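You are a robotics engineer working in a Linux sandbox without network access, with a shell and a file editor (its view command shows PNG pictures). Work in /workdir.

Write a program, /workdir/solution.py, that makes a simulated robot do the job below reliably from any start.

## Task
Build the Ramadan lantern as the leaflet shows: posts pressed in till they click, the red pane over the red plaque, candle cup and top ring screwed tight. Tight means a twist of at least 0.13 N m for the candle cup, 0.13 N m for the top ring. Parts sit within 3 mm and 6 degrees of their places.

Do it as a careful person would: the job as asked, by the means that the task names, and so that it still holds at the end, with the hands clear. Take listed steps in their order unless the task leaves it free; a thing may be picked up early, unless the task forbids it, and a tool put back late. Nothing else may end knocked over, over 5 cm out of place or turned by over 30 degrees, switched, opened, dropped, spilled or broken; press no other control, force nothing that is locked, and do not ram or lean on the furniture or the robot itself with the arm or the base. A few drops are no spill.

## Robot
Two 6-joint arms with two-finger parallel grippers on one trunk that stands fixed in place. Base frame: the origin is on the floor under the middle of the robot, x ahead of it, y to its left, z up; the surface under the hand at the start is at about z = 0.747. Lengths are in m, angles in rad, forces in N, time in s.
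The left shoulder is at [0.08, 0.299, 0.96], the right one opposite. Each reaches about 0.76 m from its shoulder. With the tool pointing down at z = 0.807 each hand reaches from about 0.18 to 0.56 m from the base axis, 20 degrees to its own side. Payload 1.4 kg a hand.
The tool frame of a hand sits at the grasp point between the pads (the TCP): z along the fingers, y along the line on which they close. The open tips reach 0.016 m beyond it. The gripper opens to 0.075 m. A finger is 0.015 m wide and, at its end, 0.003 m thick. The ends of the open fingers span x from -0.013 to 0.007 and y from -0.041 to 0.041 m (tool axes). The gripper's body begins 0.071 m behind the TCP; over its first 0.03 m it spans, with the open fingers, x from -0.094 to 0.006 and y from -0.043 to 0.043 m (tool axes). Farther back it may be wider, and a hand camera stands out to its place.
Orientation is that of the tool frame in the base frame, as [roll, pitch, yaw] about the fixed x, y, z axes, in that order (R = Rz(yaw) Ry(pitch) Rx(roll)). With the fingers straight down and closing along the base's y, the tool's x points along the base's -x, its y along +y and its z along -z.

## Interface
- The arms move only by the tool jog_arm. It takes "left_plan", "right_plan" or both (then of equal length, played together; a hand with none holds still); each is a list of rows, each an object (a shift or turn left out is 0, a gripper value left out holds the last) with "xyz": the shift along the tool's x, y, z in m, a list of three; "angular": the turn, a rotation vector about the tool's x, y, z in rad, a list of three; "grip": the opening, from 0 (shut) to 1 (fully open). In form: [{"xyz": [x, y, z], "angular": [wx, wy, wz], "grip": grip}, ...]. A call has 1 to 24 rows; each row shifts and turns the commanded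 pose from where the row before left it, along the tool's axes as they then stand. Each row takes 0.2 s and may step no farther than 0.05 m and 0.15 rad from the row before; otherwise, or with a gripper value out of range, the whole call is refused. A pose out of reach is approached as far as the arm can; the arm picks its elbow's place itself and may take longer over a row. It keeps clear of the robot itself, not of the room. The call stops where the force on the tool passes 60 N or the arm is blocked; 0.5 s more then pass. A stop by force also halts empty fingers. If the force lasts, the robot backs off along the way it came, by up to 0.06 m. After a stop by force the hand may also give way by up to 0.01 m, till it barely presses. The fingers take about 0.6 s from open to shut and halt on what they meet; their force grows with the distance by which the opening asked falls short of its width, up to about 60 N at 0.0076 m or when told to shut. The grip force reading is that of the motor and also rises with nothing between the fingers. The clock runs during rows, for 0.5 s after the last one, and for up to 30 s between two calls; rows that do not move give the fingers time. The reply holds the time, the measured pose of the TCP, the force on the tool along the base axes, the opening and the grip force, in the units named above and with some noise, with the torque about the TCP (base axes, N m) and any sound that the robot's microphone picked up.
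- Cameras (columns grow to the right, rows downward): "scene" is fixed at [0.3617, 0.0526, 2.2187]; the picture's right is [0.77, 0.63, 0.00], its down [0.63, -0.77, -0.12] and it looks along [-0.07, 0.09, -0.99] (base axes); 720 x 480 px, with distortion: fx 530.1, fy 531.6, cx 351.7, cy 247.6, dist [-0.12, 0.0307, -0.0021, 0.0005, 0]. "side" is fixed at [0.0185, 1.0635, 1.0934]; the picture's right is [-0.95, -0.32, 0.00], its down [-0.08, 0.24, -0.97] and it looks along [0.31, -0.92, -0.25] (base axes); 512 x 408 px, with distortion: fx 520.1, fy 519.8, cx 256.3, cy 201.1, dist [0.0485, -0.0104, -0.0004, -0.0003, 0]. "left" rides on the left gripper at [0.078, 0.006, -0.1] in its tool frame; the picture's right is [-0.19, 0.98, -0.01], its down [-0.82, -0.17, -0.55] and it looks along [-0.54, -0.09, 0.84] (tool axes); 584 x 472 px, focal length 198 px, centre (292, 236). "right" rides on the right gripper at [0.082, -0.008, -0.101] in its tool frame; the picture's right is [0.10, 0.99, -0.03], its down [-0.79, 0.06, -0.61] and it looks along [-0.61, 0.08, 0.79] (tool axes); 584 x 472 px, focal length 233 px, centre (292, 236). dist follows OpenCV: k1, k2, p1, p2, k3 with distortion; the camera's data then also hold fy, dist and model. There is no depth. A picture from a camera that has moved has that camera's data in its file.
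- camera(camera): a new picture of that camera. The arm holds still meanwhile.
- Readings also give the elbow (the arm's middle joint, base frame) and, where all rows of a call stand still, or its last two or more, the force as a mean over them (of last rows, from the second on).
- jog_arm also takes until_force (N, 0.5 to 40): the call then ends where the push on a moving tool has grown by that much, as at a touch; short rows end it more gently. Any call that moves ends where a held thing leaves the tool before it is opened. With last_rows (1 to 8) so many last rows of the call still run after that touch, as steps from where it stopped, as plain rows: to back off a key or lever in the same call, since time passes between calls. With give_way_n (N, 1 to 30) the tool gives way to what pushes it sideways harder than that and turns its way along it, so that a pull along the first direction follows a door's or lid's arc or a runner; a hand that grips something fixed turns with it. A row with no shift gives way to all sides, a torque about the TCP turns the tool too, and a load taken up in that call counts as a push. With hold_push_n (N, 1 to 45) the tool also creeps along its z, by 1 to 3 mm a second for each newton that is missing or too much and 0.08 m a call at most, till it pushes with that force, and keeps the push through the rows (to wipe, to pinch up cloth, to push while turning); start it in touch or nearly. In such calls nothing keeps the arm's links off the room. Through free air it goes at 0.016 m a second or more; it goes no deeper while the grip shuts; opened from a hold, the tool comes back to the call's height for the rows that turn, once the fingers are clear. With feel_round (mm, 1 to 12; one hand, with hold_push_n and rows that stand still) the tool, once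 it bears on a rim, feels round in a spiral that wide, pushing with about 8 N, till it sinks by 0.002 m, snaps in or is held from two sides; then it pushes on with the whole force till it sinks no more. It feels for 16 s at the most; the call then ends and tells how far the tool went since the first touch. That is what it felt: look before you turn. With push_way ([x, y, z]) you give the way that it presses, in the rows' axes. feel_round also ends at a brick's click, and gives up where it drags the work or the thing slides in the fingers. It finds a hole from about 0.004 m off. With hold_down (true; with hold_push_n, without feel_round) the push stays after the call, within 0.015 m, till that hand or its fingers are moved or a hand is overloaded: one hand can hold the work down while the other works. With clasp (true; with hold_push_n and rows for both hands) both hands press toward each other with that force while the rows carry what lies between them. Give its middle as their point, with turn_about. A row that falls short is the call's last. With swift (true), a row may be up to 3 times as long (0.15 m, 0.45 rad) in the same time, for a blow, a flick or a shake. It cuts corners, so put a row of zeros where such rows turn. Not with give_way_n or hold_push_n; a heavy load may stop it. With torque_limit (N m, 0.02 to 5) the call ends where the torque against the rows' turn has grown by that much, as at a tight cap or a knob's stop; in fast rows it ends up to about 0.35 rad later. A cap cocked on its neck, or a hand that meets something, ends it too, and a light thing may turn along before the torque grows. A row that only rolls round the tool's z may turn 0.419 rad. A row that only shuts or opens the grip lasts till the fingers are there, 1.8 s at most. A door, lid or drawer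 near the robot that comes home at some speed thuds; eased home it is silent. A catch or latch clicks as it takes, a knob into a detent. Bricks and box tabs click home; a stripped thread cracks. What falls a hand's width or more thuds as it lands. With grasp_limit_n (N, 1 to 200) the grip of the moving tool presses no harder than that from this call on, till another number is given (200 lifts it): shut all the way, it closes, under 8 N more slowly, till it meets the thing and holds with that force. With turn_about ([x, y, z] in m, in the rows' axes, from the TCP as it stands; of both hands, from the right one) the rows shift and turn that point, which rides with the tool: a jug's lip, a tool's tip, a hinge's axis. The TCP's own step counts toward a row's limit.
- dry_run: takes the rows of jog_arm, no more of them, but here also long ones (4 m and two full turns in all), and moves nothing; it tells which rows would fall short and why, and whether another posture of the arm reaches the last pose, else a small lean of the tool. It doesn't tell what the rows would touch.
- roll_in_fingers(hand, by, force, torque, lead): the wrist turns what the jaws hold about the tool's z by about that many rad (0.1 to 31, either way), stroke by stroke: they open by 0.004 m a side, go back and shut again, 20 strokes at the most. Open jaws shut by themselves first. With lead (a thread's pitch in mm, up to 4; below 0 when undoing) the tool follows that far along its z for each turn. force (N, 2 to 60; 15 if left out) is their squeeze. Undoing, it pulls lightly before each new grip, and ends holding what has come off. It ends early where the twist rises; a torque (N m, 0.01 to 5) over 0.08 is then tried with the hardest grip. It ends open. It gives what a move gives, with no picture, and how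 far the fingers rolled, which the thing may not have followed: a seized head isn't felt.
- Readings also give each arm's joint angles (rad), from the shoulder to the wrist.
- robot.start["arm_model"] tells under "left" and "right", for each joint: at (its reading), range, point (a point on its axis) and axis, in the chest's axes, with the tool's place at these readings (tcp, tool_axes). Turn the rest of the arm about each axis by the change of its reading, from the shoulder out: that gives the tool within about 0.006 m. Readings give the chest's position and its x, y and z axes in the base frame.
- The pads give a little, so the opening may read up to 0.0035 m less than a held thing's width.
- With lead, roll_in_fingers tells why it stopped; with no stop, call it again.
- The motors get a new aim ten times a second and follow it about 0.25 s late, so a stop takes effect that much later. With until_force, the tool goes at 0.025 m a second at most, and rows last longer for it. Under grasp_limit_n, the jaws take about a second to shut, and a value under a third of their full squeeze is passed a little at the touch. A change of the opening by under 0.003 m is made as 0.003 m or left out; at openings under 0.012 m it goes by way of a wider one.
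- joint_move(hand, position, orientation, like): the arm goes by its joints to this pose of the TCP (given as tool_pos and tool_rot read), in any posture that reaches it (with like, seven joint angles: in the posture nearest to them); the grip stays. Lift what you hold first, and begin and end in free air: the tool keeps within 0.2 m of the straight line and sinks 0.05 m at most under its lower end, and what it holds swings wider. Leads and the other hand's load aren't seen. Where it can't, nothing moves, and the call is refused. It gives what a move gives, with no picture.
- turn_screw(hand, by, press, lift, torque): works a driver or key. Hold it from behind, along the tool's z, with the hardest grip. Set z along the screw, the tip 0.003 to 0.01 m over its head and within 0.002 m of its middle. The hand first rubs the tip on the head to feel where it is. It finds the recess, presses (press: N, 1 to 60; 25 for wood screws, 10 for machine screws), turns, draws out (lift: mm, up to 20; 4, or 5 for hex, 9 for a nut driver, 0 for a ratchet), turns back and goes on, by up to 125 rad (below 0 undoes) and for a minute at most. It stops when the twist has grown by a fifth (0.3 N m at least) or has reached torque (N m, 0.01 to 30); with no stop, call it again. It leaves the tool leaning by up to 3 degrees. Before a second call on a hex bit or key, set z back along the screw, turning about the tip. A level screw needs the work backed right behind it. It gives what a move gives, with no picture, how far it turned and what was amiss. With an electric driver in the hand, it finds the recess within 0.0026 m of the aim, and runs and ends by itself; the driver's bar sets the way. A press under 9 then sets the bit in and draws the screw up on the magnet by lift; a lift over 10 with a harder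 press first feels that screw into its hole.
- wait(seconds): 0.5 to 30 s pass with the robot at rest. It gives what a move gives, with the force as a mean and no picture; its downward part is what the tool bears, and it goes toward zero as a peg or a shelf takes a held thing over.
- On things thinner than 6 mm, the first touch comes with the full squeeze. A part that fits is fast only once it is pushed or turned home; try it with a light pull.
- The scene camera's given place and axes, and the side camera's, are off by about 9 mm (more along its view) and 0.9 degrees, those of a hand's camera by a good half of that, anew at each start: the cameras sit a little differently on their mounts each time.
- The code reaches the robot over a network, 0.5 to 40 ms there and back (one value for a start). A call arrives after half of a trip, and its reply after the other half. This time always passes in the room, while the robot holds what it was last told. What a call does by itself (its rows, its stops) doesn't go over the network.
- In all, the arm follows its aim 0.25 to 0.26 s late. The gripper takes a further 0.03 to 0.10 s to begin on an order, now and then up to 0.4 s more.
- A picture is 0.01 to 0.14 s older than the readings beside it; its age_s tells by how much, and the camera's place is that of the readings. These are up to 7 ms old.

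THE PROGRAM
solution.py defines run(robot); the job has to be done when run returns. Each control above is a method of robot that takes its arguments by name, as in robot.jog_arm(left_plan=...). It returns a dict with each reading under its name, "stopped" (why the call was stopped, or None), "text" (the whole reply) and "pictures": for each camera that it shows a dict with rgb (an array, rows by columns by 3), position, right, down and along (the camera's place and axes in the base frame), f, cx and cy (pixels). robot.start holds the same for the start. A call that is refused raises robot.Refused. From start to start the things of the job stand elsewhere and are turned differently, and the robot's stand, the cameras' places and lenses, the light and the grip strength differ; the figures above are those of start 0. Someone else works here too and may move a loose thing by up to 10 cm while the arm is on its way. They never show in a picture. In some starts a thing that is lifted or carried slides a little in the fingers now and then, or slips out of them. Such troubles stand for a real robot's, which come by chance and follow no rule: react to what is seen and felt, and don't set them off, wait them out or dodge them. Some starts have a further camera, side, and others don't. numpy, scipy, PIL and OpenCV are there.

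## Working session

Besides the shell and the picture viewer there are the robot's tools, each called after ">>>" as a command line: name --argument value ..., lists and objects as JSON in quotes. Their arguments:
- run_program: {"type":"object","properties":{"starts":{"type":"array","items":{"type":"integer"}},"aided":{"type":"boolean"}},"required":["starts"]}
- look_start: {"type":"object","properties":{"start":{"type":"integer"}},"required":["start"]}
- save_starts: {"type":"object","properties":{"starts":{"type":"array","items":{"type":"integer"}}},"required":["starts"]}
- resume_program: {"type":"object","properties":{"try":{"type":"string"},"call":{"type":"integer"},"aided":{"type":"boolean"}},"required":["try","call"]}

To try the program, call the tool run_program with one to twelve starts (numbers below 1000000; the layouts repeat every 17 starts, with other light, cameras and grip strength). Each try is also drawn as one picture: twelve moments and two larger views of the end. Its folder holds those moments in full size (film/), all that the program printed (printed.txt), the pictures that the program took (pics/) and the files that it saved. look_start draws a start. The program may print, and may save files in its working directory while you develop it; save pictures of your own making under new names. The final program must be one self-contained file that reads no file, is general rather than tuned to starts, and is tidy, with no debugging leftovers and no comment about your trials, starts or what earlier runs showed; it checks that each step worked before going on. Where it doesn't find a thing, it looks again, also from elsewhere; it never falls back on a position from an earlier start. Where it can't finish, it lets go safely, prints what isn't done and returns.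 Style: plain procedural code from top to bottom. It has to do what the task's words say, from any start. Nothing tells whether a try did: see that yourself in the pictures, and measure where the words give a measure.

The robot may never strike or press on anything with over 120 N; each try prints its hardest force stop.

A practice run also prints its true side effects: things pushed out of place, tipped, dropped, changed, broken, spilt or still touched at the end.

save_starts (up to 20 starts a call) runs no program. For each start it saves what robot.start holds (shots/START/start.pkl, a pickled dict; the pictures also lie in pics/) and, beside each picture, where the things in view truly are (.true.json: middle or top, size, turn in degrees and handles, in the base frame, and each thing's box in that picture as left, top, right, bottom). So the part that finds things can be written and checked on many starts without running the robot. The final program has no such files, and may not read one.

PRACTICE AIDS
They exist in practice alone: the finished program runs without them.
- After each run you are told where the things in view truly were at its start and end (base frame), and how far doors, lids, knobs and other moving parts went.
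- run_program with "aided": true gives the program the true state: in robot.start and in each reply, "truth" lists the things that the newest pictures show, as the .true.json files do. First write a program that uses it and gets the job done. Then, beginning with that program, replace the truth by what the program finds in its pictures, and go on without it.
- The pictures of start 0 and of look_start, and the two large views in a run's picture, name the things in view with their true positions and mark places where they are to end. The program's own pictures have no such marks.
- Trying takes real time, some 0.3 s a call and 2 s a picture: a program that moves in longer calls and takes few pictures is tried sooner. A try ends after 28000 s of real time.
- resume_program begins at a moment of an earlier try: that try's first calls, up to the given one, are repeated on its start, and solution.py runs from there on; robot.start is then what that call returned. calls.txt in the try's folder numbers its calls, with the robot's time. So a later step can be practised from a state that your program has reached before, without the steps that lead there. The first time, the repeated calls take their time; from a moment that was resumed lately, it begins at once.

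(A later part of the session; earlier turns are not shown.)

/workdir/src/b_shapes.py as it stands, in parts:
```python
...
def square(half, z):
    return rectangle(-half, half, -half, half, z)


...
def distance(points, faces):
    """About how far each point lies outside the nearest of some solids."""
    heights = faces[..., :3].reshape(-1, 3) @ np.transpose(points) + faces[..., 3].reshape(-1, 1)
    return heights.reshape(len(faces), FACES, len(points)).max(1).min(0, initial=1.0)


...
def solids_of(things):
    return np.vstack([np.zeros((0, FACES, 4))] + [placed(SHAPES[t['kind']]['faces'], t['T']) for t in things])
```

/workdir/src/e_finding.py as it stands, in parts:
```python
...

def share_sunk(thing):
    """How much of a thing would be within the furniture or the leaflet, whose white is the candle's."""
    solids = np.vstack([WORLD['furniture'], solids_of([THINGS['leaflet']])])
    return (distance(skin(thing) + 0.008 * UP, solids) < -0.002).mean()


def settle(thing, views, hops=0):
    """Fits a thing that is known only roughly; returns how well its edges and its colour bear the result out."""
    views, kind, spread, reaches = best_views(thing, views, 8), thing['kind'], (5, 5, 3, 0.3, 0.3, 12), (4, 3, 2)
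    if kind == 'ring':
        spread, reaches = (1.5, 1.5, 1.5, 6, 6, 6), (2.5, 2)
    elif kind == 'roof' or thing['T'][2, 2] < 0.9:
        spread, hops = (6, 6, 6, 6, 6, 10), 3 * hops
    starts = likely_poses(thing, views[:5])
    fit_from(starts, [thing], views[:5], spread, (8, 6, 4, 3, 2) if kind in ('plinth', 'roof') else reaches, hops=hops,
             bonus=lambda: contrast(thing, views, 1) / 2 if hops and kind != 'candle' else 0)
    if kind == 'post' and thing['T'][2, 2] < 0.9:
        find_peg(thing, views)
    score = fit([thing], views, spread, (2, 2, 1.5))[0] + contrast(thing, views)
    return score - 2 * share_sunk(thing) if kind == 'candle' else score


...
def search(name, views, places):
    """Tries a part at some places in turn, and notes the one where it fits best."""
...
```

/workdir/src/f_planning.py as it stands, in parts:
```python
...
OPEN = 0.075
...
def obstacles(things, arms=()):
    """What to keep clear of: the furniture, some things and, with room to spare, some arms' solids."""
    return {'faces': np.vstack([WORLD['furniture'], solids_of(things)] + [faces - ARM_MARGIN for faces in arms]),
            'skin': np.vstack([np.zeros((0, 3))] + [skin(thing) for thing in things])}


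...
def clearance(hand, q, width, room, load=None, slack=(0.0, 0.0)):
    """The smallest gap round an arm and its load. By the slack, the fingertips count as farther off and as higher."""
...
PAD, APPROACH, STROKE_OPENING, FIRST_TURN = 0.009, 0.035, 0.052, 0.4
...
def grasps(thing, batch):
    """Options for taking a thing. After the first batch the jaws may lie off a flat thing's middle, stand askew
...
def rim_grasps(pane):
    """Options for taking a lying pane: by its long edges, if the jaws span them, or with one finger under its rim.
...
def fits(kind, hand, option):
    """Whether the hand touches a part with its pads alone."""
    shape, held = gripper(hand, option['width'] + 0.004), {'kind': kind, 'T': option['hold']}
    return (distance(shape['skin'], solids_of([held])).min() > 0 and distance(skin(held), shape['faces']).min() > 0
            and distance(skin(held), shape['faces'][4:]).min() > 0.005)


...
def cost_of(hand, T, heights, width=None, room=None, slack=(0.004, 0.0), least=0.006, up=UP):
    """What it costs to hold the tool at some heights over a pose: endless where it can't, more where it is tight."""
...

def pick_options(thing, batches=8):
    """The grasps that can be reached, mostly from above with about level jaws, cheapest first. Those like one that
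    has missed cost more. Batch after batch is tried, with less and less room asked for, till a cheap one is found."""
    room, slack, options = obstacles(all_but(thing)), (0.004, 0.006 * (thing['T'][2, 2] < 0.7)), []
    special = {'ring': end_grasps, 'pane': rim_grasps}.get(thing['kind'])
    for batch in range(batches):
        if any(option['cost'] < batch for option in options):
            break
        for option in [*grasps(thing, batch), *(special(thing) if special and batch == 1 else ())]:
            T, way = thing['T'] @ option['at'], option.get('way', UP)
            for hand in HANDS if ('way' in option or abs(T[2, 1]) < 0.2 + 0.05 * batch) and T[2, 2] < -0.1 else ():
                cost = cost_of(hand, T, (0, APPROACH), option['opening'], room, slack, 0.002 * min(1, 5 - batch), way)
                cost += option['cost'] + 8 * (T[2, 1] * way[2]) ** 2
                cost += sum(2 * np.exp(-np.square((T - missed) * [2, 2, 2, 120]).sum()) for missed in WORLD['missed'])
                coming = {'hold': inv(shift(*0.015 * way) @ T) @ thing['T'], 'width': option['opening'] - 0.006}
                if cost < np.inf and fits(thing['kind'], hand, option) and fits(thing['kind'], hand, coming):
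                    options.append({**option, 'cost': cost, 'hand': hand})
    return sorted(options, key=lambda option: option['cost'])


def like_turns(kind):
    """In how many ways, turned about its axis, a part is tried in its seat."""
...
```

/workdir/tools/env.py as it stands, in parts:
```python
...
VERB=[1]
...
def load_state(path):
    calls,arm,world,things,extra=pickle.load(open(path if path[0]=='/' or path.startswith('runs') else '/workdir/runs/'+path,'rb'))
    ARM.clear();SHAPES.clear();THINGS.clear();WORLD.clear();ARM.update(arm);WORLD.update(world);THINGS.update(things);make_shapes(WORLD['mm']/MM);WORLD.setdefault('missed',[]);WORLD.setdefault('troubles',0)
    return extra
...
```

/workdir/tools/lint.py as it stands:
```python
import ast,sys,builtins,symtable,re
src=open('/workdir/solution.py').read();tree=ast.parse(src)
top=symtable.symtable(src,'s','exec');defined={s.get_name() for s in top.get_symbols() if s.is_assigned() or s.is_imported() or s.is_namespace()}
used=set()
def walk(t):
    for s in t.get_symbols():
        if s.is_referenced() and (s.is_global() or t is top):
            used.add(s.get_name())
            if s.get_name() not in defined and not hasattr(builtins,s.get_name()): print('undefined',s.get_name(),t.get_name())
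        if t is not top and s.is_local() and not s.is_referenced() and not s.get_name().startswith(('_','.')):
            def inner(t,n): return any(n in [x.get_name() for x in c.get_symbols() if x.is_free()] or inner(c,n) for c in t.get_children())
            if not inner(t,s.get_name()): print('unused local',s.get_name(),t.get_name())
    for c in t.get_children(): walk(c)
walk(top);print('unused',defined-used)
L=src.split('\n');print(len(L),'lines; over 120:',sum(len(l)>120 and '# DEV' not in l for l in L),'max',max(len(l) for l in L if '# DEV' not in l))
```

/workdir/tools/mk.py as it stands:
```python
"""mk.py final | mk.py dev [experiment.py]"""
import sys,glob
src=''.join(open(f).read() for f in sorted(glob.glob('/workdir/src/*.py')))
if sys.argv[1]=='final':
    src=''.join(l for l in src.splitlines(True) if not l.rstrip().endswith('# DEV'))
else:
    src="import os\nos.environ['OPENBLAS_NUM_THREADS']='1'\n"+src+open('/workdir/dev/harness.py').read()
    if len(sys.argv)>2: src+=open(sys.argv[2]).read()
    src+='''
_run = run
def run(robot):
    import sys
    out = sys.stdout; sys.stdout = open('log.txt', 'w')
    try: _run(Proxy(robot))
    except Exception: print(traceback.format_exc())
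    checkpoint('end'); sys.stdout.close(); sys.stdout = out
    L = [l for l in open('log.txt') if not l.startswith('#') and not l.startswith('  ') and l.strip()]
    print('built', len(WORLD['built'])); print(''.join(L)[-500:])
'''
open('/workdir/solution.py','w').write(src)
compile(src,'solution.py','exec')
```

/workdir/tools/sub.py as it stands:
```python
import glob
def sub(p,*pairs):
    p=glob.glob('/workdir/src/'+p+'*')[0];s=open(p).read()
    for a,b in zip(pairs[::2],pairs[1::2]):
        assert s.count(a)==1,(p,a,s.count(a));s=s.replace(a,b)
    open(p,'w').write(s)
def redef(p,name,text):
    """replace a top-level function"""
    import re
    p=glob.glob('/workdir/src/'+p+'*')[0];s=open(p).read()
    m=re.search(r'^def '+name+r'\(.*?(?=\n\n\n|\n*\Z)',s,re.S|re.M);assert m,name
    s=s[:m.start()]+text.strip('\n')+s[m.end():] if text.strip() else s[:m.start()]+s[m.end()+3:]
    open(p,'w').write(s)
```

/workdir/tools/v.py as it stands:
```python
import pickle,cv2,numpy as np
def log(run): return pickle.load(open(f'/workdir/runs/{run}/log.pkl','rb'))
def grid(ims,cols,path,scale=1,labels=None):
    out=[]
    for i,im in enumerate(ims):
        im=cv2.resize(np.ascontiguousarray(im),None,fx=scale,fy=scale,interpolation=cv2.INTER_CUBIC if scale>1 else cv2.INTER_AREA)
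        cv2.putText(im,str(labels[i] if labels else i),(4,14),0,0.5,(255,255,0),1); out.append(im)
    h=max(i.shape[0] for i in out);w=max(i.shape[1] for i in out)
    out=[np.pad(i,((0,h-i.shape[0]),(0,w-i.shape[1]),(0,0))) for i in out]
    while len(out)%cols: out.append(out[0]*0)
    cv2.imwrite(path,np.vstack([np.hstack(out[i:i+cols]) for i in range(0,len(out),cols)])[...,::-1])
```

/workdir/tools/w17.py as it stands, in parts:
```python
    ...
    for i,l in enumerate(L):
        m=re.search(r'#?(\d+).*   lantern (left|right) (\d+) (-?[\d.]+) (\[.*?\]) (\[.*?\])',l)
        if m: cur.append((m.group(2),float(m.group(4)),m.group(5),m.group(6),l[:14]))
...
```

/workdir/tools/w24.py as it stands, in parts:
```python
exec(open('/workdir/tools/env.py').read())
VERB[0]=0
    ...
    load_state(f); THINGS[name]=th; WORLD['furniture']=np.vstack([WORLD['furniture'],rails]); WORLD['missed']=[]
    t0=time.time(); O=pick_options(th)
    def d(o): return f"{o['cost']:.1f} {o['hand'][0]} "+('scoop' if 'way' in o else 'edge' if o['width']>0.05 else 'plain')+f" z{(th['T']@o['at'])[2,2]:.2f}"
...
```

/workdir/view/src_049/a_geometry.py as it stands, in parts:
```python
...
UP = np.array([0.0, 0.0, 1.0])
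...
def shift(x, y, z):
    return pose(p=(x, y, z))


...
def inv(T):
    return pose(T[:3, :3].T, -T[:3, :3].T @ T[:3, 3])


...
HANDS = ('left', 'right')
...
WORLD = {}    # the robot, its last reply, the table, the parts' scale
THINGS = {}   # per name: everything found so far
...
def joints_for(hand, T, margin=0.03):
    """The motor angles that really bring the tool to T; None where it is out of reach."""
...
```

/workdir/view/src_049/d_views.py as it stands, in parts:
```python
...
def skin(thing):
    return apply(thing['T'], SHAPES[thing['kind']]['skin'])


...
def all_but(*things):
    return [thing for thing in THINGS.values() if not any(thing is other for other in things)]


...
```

View /workdir/view/a.png

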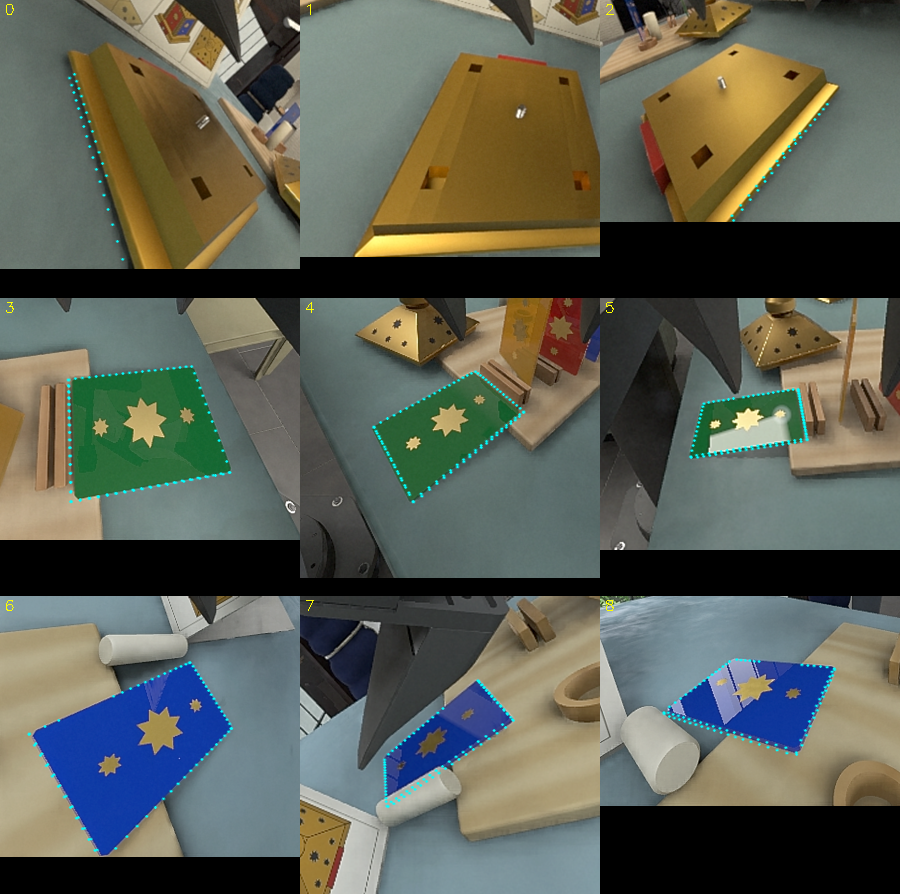

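```bash
cd /workdir && python3 - <<'EOF'
import sys; sys.path.insert(0,'/workdir/tools')
from sub import *
redef('e_','share_sunk','''
def share_sunk(thing):
    """How much of a thing would be within the furniture or the large things whose colour is like a part's."""
    large = [THINGS[name] for name in ('leaflet', 'plinth', 'roof') if name in THINGS and not THINGS[name].get('gone')]
    return (distance(skin(thing) + 0.008 * UP, np.vstack([WORLD['furniture'], solids_of(large)])) < -0.002).mean()
''')
sub('e_',"""    return score - 2 * share_sunk(thing) if kind == 'candle' else score""",
"""    return score - 2 * share_sunk(thing) if kind == 'candle' or kind == 'pane' and thing['T'][2, 2] < 0.9 else score""")
redef('f_','pick_options','''
def pick_options(thing, batches=8):
    """The grasps that can be reached, mostly from above with about level jaws, cheapest first. Those like one that
    has missed cost more. Batch after batch is tried, with less and less room asked for, till a cheap one is found."""
    room, options = obstacles(all_but(thing)), []
    special = {'ring': end_grasps, 'pane': rim_grasps}.get(thing['kind'])
    for batch in range(batches):
        if any(option['cost'] < batch for option in options):
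            break
        for option in [*grasps(thing, batch), *(special(thing) if special and batch == 1 else ())]:
            T, way = thing['T'] @ option['at'], option.get('way', UP)
            slack = (0.004, 0.006 * (thing['T'][2, 2] < 0.7 and way is UP))
            for hand in HANDS if (way is not UP or abs(T[2, 1]) < 0.2 + 0.05 * batch) and T[2, 2] < -0.1 else ():
                cost = cost_of(hand, T, (0, APPROACH), option['opening'], room, slack, 0.002 * min(1, 5 - batch), way)
                cost += option['cost'] + 8 * (T[2, 1] * way[2]) ** 2
                cost += sum(2 * np.exp(-np.square((T - missed) * [2, 2, 2, 120]).sum()) for missed in WORLD['missed'])
                coming = {'hold': inv(shift(*0.015 * way) @ T) @ thing['T'], 'width': option['opening'] - 0.006}
                if cost < np.inf and fits(thing['kind'], hand, option) and fits(thing['kind'], hand, coming):
                    options.append({**option, 'cost': cost, 'hand': hand})
    return sorted(options, key=lambda option: option['cost'])
''')
EOF
cat > tools/w26.py <<'EOF'
exec(open('/workdir/tools/env.py').read())
VERB[0]=0
for f in ('201/keep_0049_closergreen','201/keep_0137_closerblue','201/keep_0273_closerred','200/keep_0075_closercandle','200/keep_0433_closerroof','199/keep_0165_closerroof','204/keep_0226_closercandle','204/keep_0498_closerred'):
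    load_state(f'051_start{f}.pkl'); WORLD['missed']=[]
    name={'200/keep_0075':'blue','200/keep_0433':'yellow','199/keep_0165':'green','204/keep_0226':'green'}.get(f[:13]) or f.split('closer')[1]
    th=THINGS[name]; O=pick_options(th)
    def d(o): return f"{o['cost']:.1f} {o['hand'][0]} "+('scoop' if 'way' in o else 'edge' if o['width']>0.05 else 'plain')+f" z{(th['T']@o['at'])[2,2]:.2f}"
    print(f,len(O),[d(o) for o in O[:3]])
    if not O:
        room=obstacles(all_but(th)); R=[]
        for o in rim_grasps(th):
            T=th['T']@o['at']
            if 'way' not in o and T[2,2]<0:
                q=joints_for('right',T)
                if q is not None: R.append((round(clearance('right',q,OPEN,room,slack=(0.004,0.006))*1000,1),round(T[2,0],2)))
        print('   ',[tuple(map(float,r)) for r in sorted(R)[-6:]])
EOF
python3 tools/w26.py; (python3 tools/w24.py 0 > view/o0.txt 2>&1 &  python3 tools/w24.py 1 > view/o1.txt 2>&1; wait); cat view/o0.txt view/o1.txt | sort
```

```text
201/keep_0049_closergreen 0 []
    [(-10.7, -0.06), (-9.6, -0.1), (-8.1, -0.12), (-7.8, -0.2), (-7.6, -0.08), (-3.1, -0.16)]
201/keep_0137_closerblue 84 ['1.7 r edge z-1.00', '1.7 r edge z-1.00', '2.3 r scoop z-0.72']
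201/keep_0273_closerred 15 ['4.2 r edge z-1.00', '6.5 r edge z-1.00', '6.6 r edge z-0.98']
200/keep_0075_closercandle 0 []
    [(-7.8, -0.39), (-4.4, -0.2), (4.3, -0.3)]
200/keep_0433_closerroof 8 ['3.3 r edge z-0.98', '4.1 r edge z-0.92', '4.9 r edge z-0.99']
199/keep_0165_closerroof 79 ['2.2 r scoop z-0.38', '2.2 r scoop z-0.38', '2.3 r scoop z-0.49']
204/keep_0226_closercandle 68 ['3.1 r scoop z-0.84', '3.1 r scoop z-0.79', '3.3 r scoop z-0.81']
204/keep_0498_closerred 1 ['9.4 r scoop z-0.72']
042_start119/0709_searchred 4 w70 h42 slope39 48 ['1.7 r edge z-0.93', '2.0 r edge z-0.95'] 5
044_start203/0730_searchred 4 w77 h31 slope0 95 ['3.2 r scoop z-0.32', '3.3 r scoop z-0.36'] 5
047_start197/0138_searchgreen 4 w77 h33 slope5 28 ['2.5 r scoop z-0.41', '2.7 r scoop z-0.43'] 4
047_start200/0074_searchblue 4 w73 h10 slope1 5 ['7.3 r edge z-1.00', '8.0 r edge z-0.98'] 4
048_start199/0037_fallenred 4 w71 h30 slope18 3 ['3.9 r scoop z-0.69', '5.9 r scoop z-0.61'] 4
048_start199/0049_fallenyellow 4 w71 h-4 slope1 6 ['8.8 r edge z-1.00', '8.9 r edge z-1.00'] 4
048_start199/0095_fallenblue 4 w71 h5 slope7 0 [] 4
048_start201/0038_fallenred 4 w70 h29 slope4 71 ['2.9 r scoop z-0.38', '3.1 r scoop z-0.36'] 4
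048_start201/0052_fallenyellow 4 w70 h29 slope4 31 ['3.7 r scoop z-0.68', '3.8 r scoop z-0.72'] 4
048_start201/0064_fallengreen 4 w70 h-1 slope1 22 ['3.9 r edge z-1.00', '4.2 r edge z-1.00'] 3
048_start201/0077_fallenblue 4 w70 h10 slope0 7 ['2.8 r edge z-0.89', '5.8 r edge z-1.00'] 2
048_start204/0035_fallenyellow 4 w70 h-3 slope1 15 ['7.0 l edge z-1.00', '7.1 l edge z-1.00'] 5
048_start204/0069_fallengreen 4 w70 h30 slope1 76 ['1.4 r edge z-1.00', '1.6 r edge z-1.00'] 4
048_start204/0103_fallenblue 4 w70 h-0 slope0 6 ['4.4 r edge z-0.98', '4.9 r edge z-0.95'] 4
048_start204/0140_fallenred 4 w70 h1 slope0 27 ['2.6 l edge z-1.00', '2.6 l edge z-1.00'] 4
048_start206/0041_fallengreen 4 w76 h-0 slope1 0 [] 5
048_start206/0075_fallenyellow 4 w76 h1 slope1 0 [] 5
048_start206/0122_fallenred 4 w76 h10 slope1 0 [] 4
048_start208/0034_fallenyellow 4 w70 h14 slope0 121 ['4.2 l scoop z-0.67', '4.2 r scoop z-0.68'] 4
048_start208/0067_fallengreen 4 w70 h11 slope10 0 [] 4
048_start208/0099_fallenblue 4 w70 h13 slope14 123 ['1.7 l edge z-1.00', '1.8 l edge z-1.00'] 3
048_start208/0133_fallenred 4 w70 h19 slope9 29 ['4.2 l scoop z-0.35', '6.5 l scoop z-0.70'] 3
```

```bash
cd /workdir && grep -h "^Trouble" runs/04[234]_*/log.txt | sed -E 's/(red|green|blue|yellow)/PANE/; s/post [0-9]/POST/; s/(left|right)/H/' | sort | uniq -c | sort -rn; for f in $(grep -l "sticks" runs/04[34]_*/log.txt); do echo "== $f"; grep -v "lantern\|held\|home\|== " $f | grep -B4 "sticks" | cut -c1-110; done | head -80
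```

```text
     22 Trouble: no hand can take the PANE.
      5 Trouble: the ring isn't in the jaws.
      5 Trouble: the POST has slipped out.
      5 Trouble: the H hand can't reach that far.
      4 Trouble: the POST has slid in the jaws.
      4 Trouble: the PANE is not to be seen.
      3 Trouble: the roof has slipped out.
      2 Trouble: the roof doesn't seem to sit H.
      2 Trouble: the PANE sticks.
      2 Trouble: stopped in row 2 (H hand): the held thing left the tool; the commanded pose is now the measuPANE one.
      2 Trouble: out of reach.
      1 Trouble: the ring has slipped out.
      1 Trouble: the lantern is not where it was.
      1 Trouble: the cup is no longer there.
      1 Trouble: the POST sticks.
      1 Trouble: the POST doesn't go in.
      1 Trouble: the PANE isn't in the jaws.
      1 Trouble: the PANE has slipped out.
      1 Trouble: the H hand has met something.
      1 Trouble: one camera can't make out the lantern.
      1 Trouble: no good grip on the ring is found.
== runs/044_start198/log.txt
#709    down [ 0.32  0.02 86.8 ] F [-0.4  0.7  0.7] M [-0.01, 0.0, 0.0] w 0.002
#710    down [ 0.49 -0.87 60.13] F [-1.8 -4.2 -1.2] M [-0.03, 0.01, 0.02] w 0.002
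#711    down [ 0.2   0.53 28.66] F [1.3 1.4 2. ] M [-0.34, 0.45, -0.01] w 0.002
#712    down [0.42 1.04 5.15] F [ 2.1  2.9 10.9] M [-0.44, 0.53, 0.01] w 0.002
Trouble: the green sticks.
== runs/044_start203/log.txt
#607    down [-0.75  0.41 87.27] F [-0.1 -1.   0.3] M [0.0, 0.0, -0.01] w 0.002
#608    down [-0.74  0.84 60.49] F [0.1 0.6 0. ] M [0.02, 0.02, 0.03] w 0.002
#609    down [-0.64  0.42 28.06] F [ 0.6 -0.1 -0.3] M [-0.03, 0.0, -0.01] w 0.002
#610    down [-0.82 -0.29  5.23] F [ 1.7  1.5 10.9] M [-0.58, 0.03, 0.04] w 0.002
Trouble: the blue sticks.
```

```bash
cd /workdir && python3 - <<'EOF'
import glob,re
import numpy as np
R=[]
for f in sorted(glob.glob('runs/04[0234]_*/log.txt')):
    last=None
    for l in open(f):
        m=re.search(r'down \[(.*?)\] F \[(.*?)\]',l)
        if m: last=(float(m.group(1).split()[2]),float(m.group(2).split()[2]))
        m=re.search(r'seated (red|green|blue|yellow) \S+ \[(.*?)\]',l)
        if m and last: R.append((*last,float(m.group(2).split()[2]),f[5:-8],m.group(1))); last=None
A=np.array([r[:3] for r in R]); print(len(A)); print(np.percentile(A,[0,5,25,50,75,95,100],axis=0).round(1))
for r in sorted(R)[-8:]: print(r)
print([r for r in R if r[3:] in (('044_start198','green'),('044_start203','blue'))])
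EOF
```

```text
178
[[-1.1 -1.3 -3. ]
 [-0.4 -0.4 -1.2]
 [ 0.4  0.1 -0.9]
 [ 1.   0.7 -0.5]
 [ 1.7  1.3 -0. ]
 [ 2.9  4.6  1.1]
 [ 3.9  6.6  2. ]]
(2.92, 0.2, -0.7, '040_start111', 'yellow')
(2.96, -0.4, -0.7, '043_start140', 'yellow')
(3.26, 5.1, -0.2, '042_start121', 'yellow')
(3.34, 1.2, -1.01, '044_start204', 'blue')
(3.42, 1.5, -0.0, '044_start204', 'yellow')
(3.54, 0.1, -0.27, '042_start119', 'green')
(3.81, -0.2, 0.03, '043_start126', 'red')
(3.86, 0.3, 0.77, '042_start115', 'green')
[(-0.07, 1.1, -1.14, '044_start198', 'green'), (1.46, 0.6, -0.47, '044_start203', 'blue')]
```

```bash
cd /workdir && python3 tools/mk.py final && python3 tools/lint.py | grep -v "unused local"; rm -rf view/src_052; cp -r src view/src_052; python3 tools/mk.py dev; df -h /workdir | tail -1
```

```text
unused {'run'}
2290 lines; over 120: 0 max 120
/dev/vda        252G   14G   68G  17% /
```

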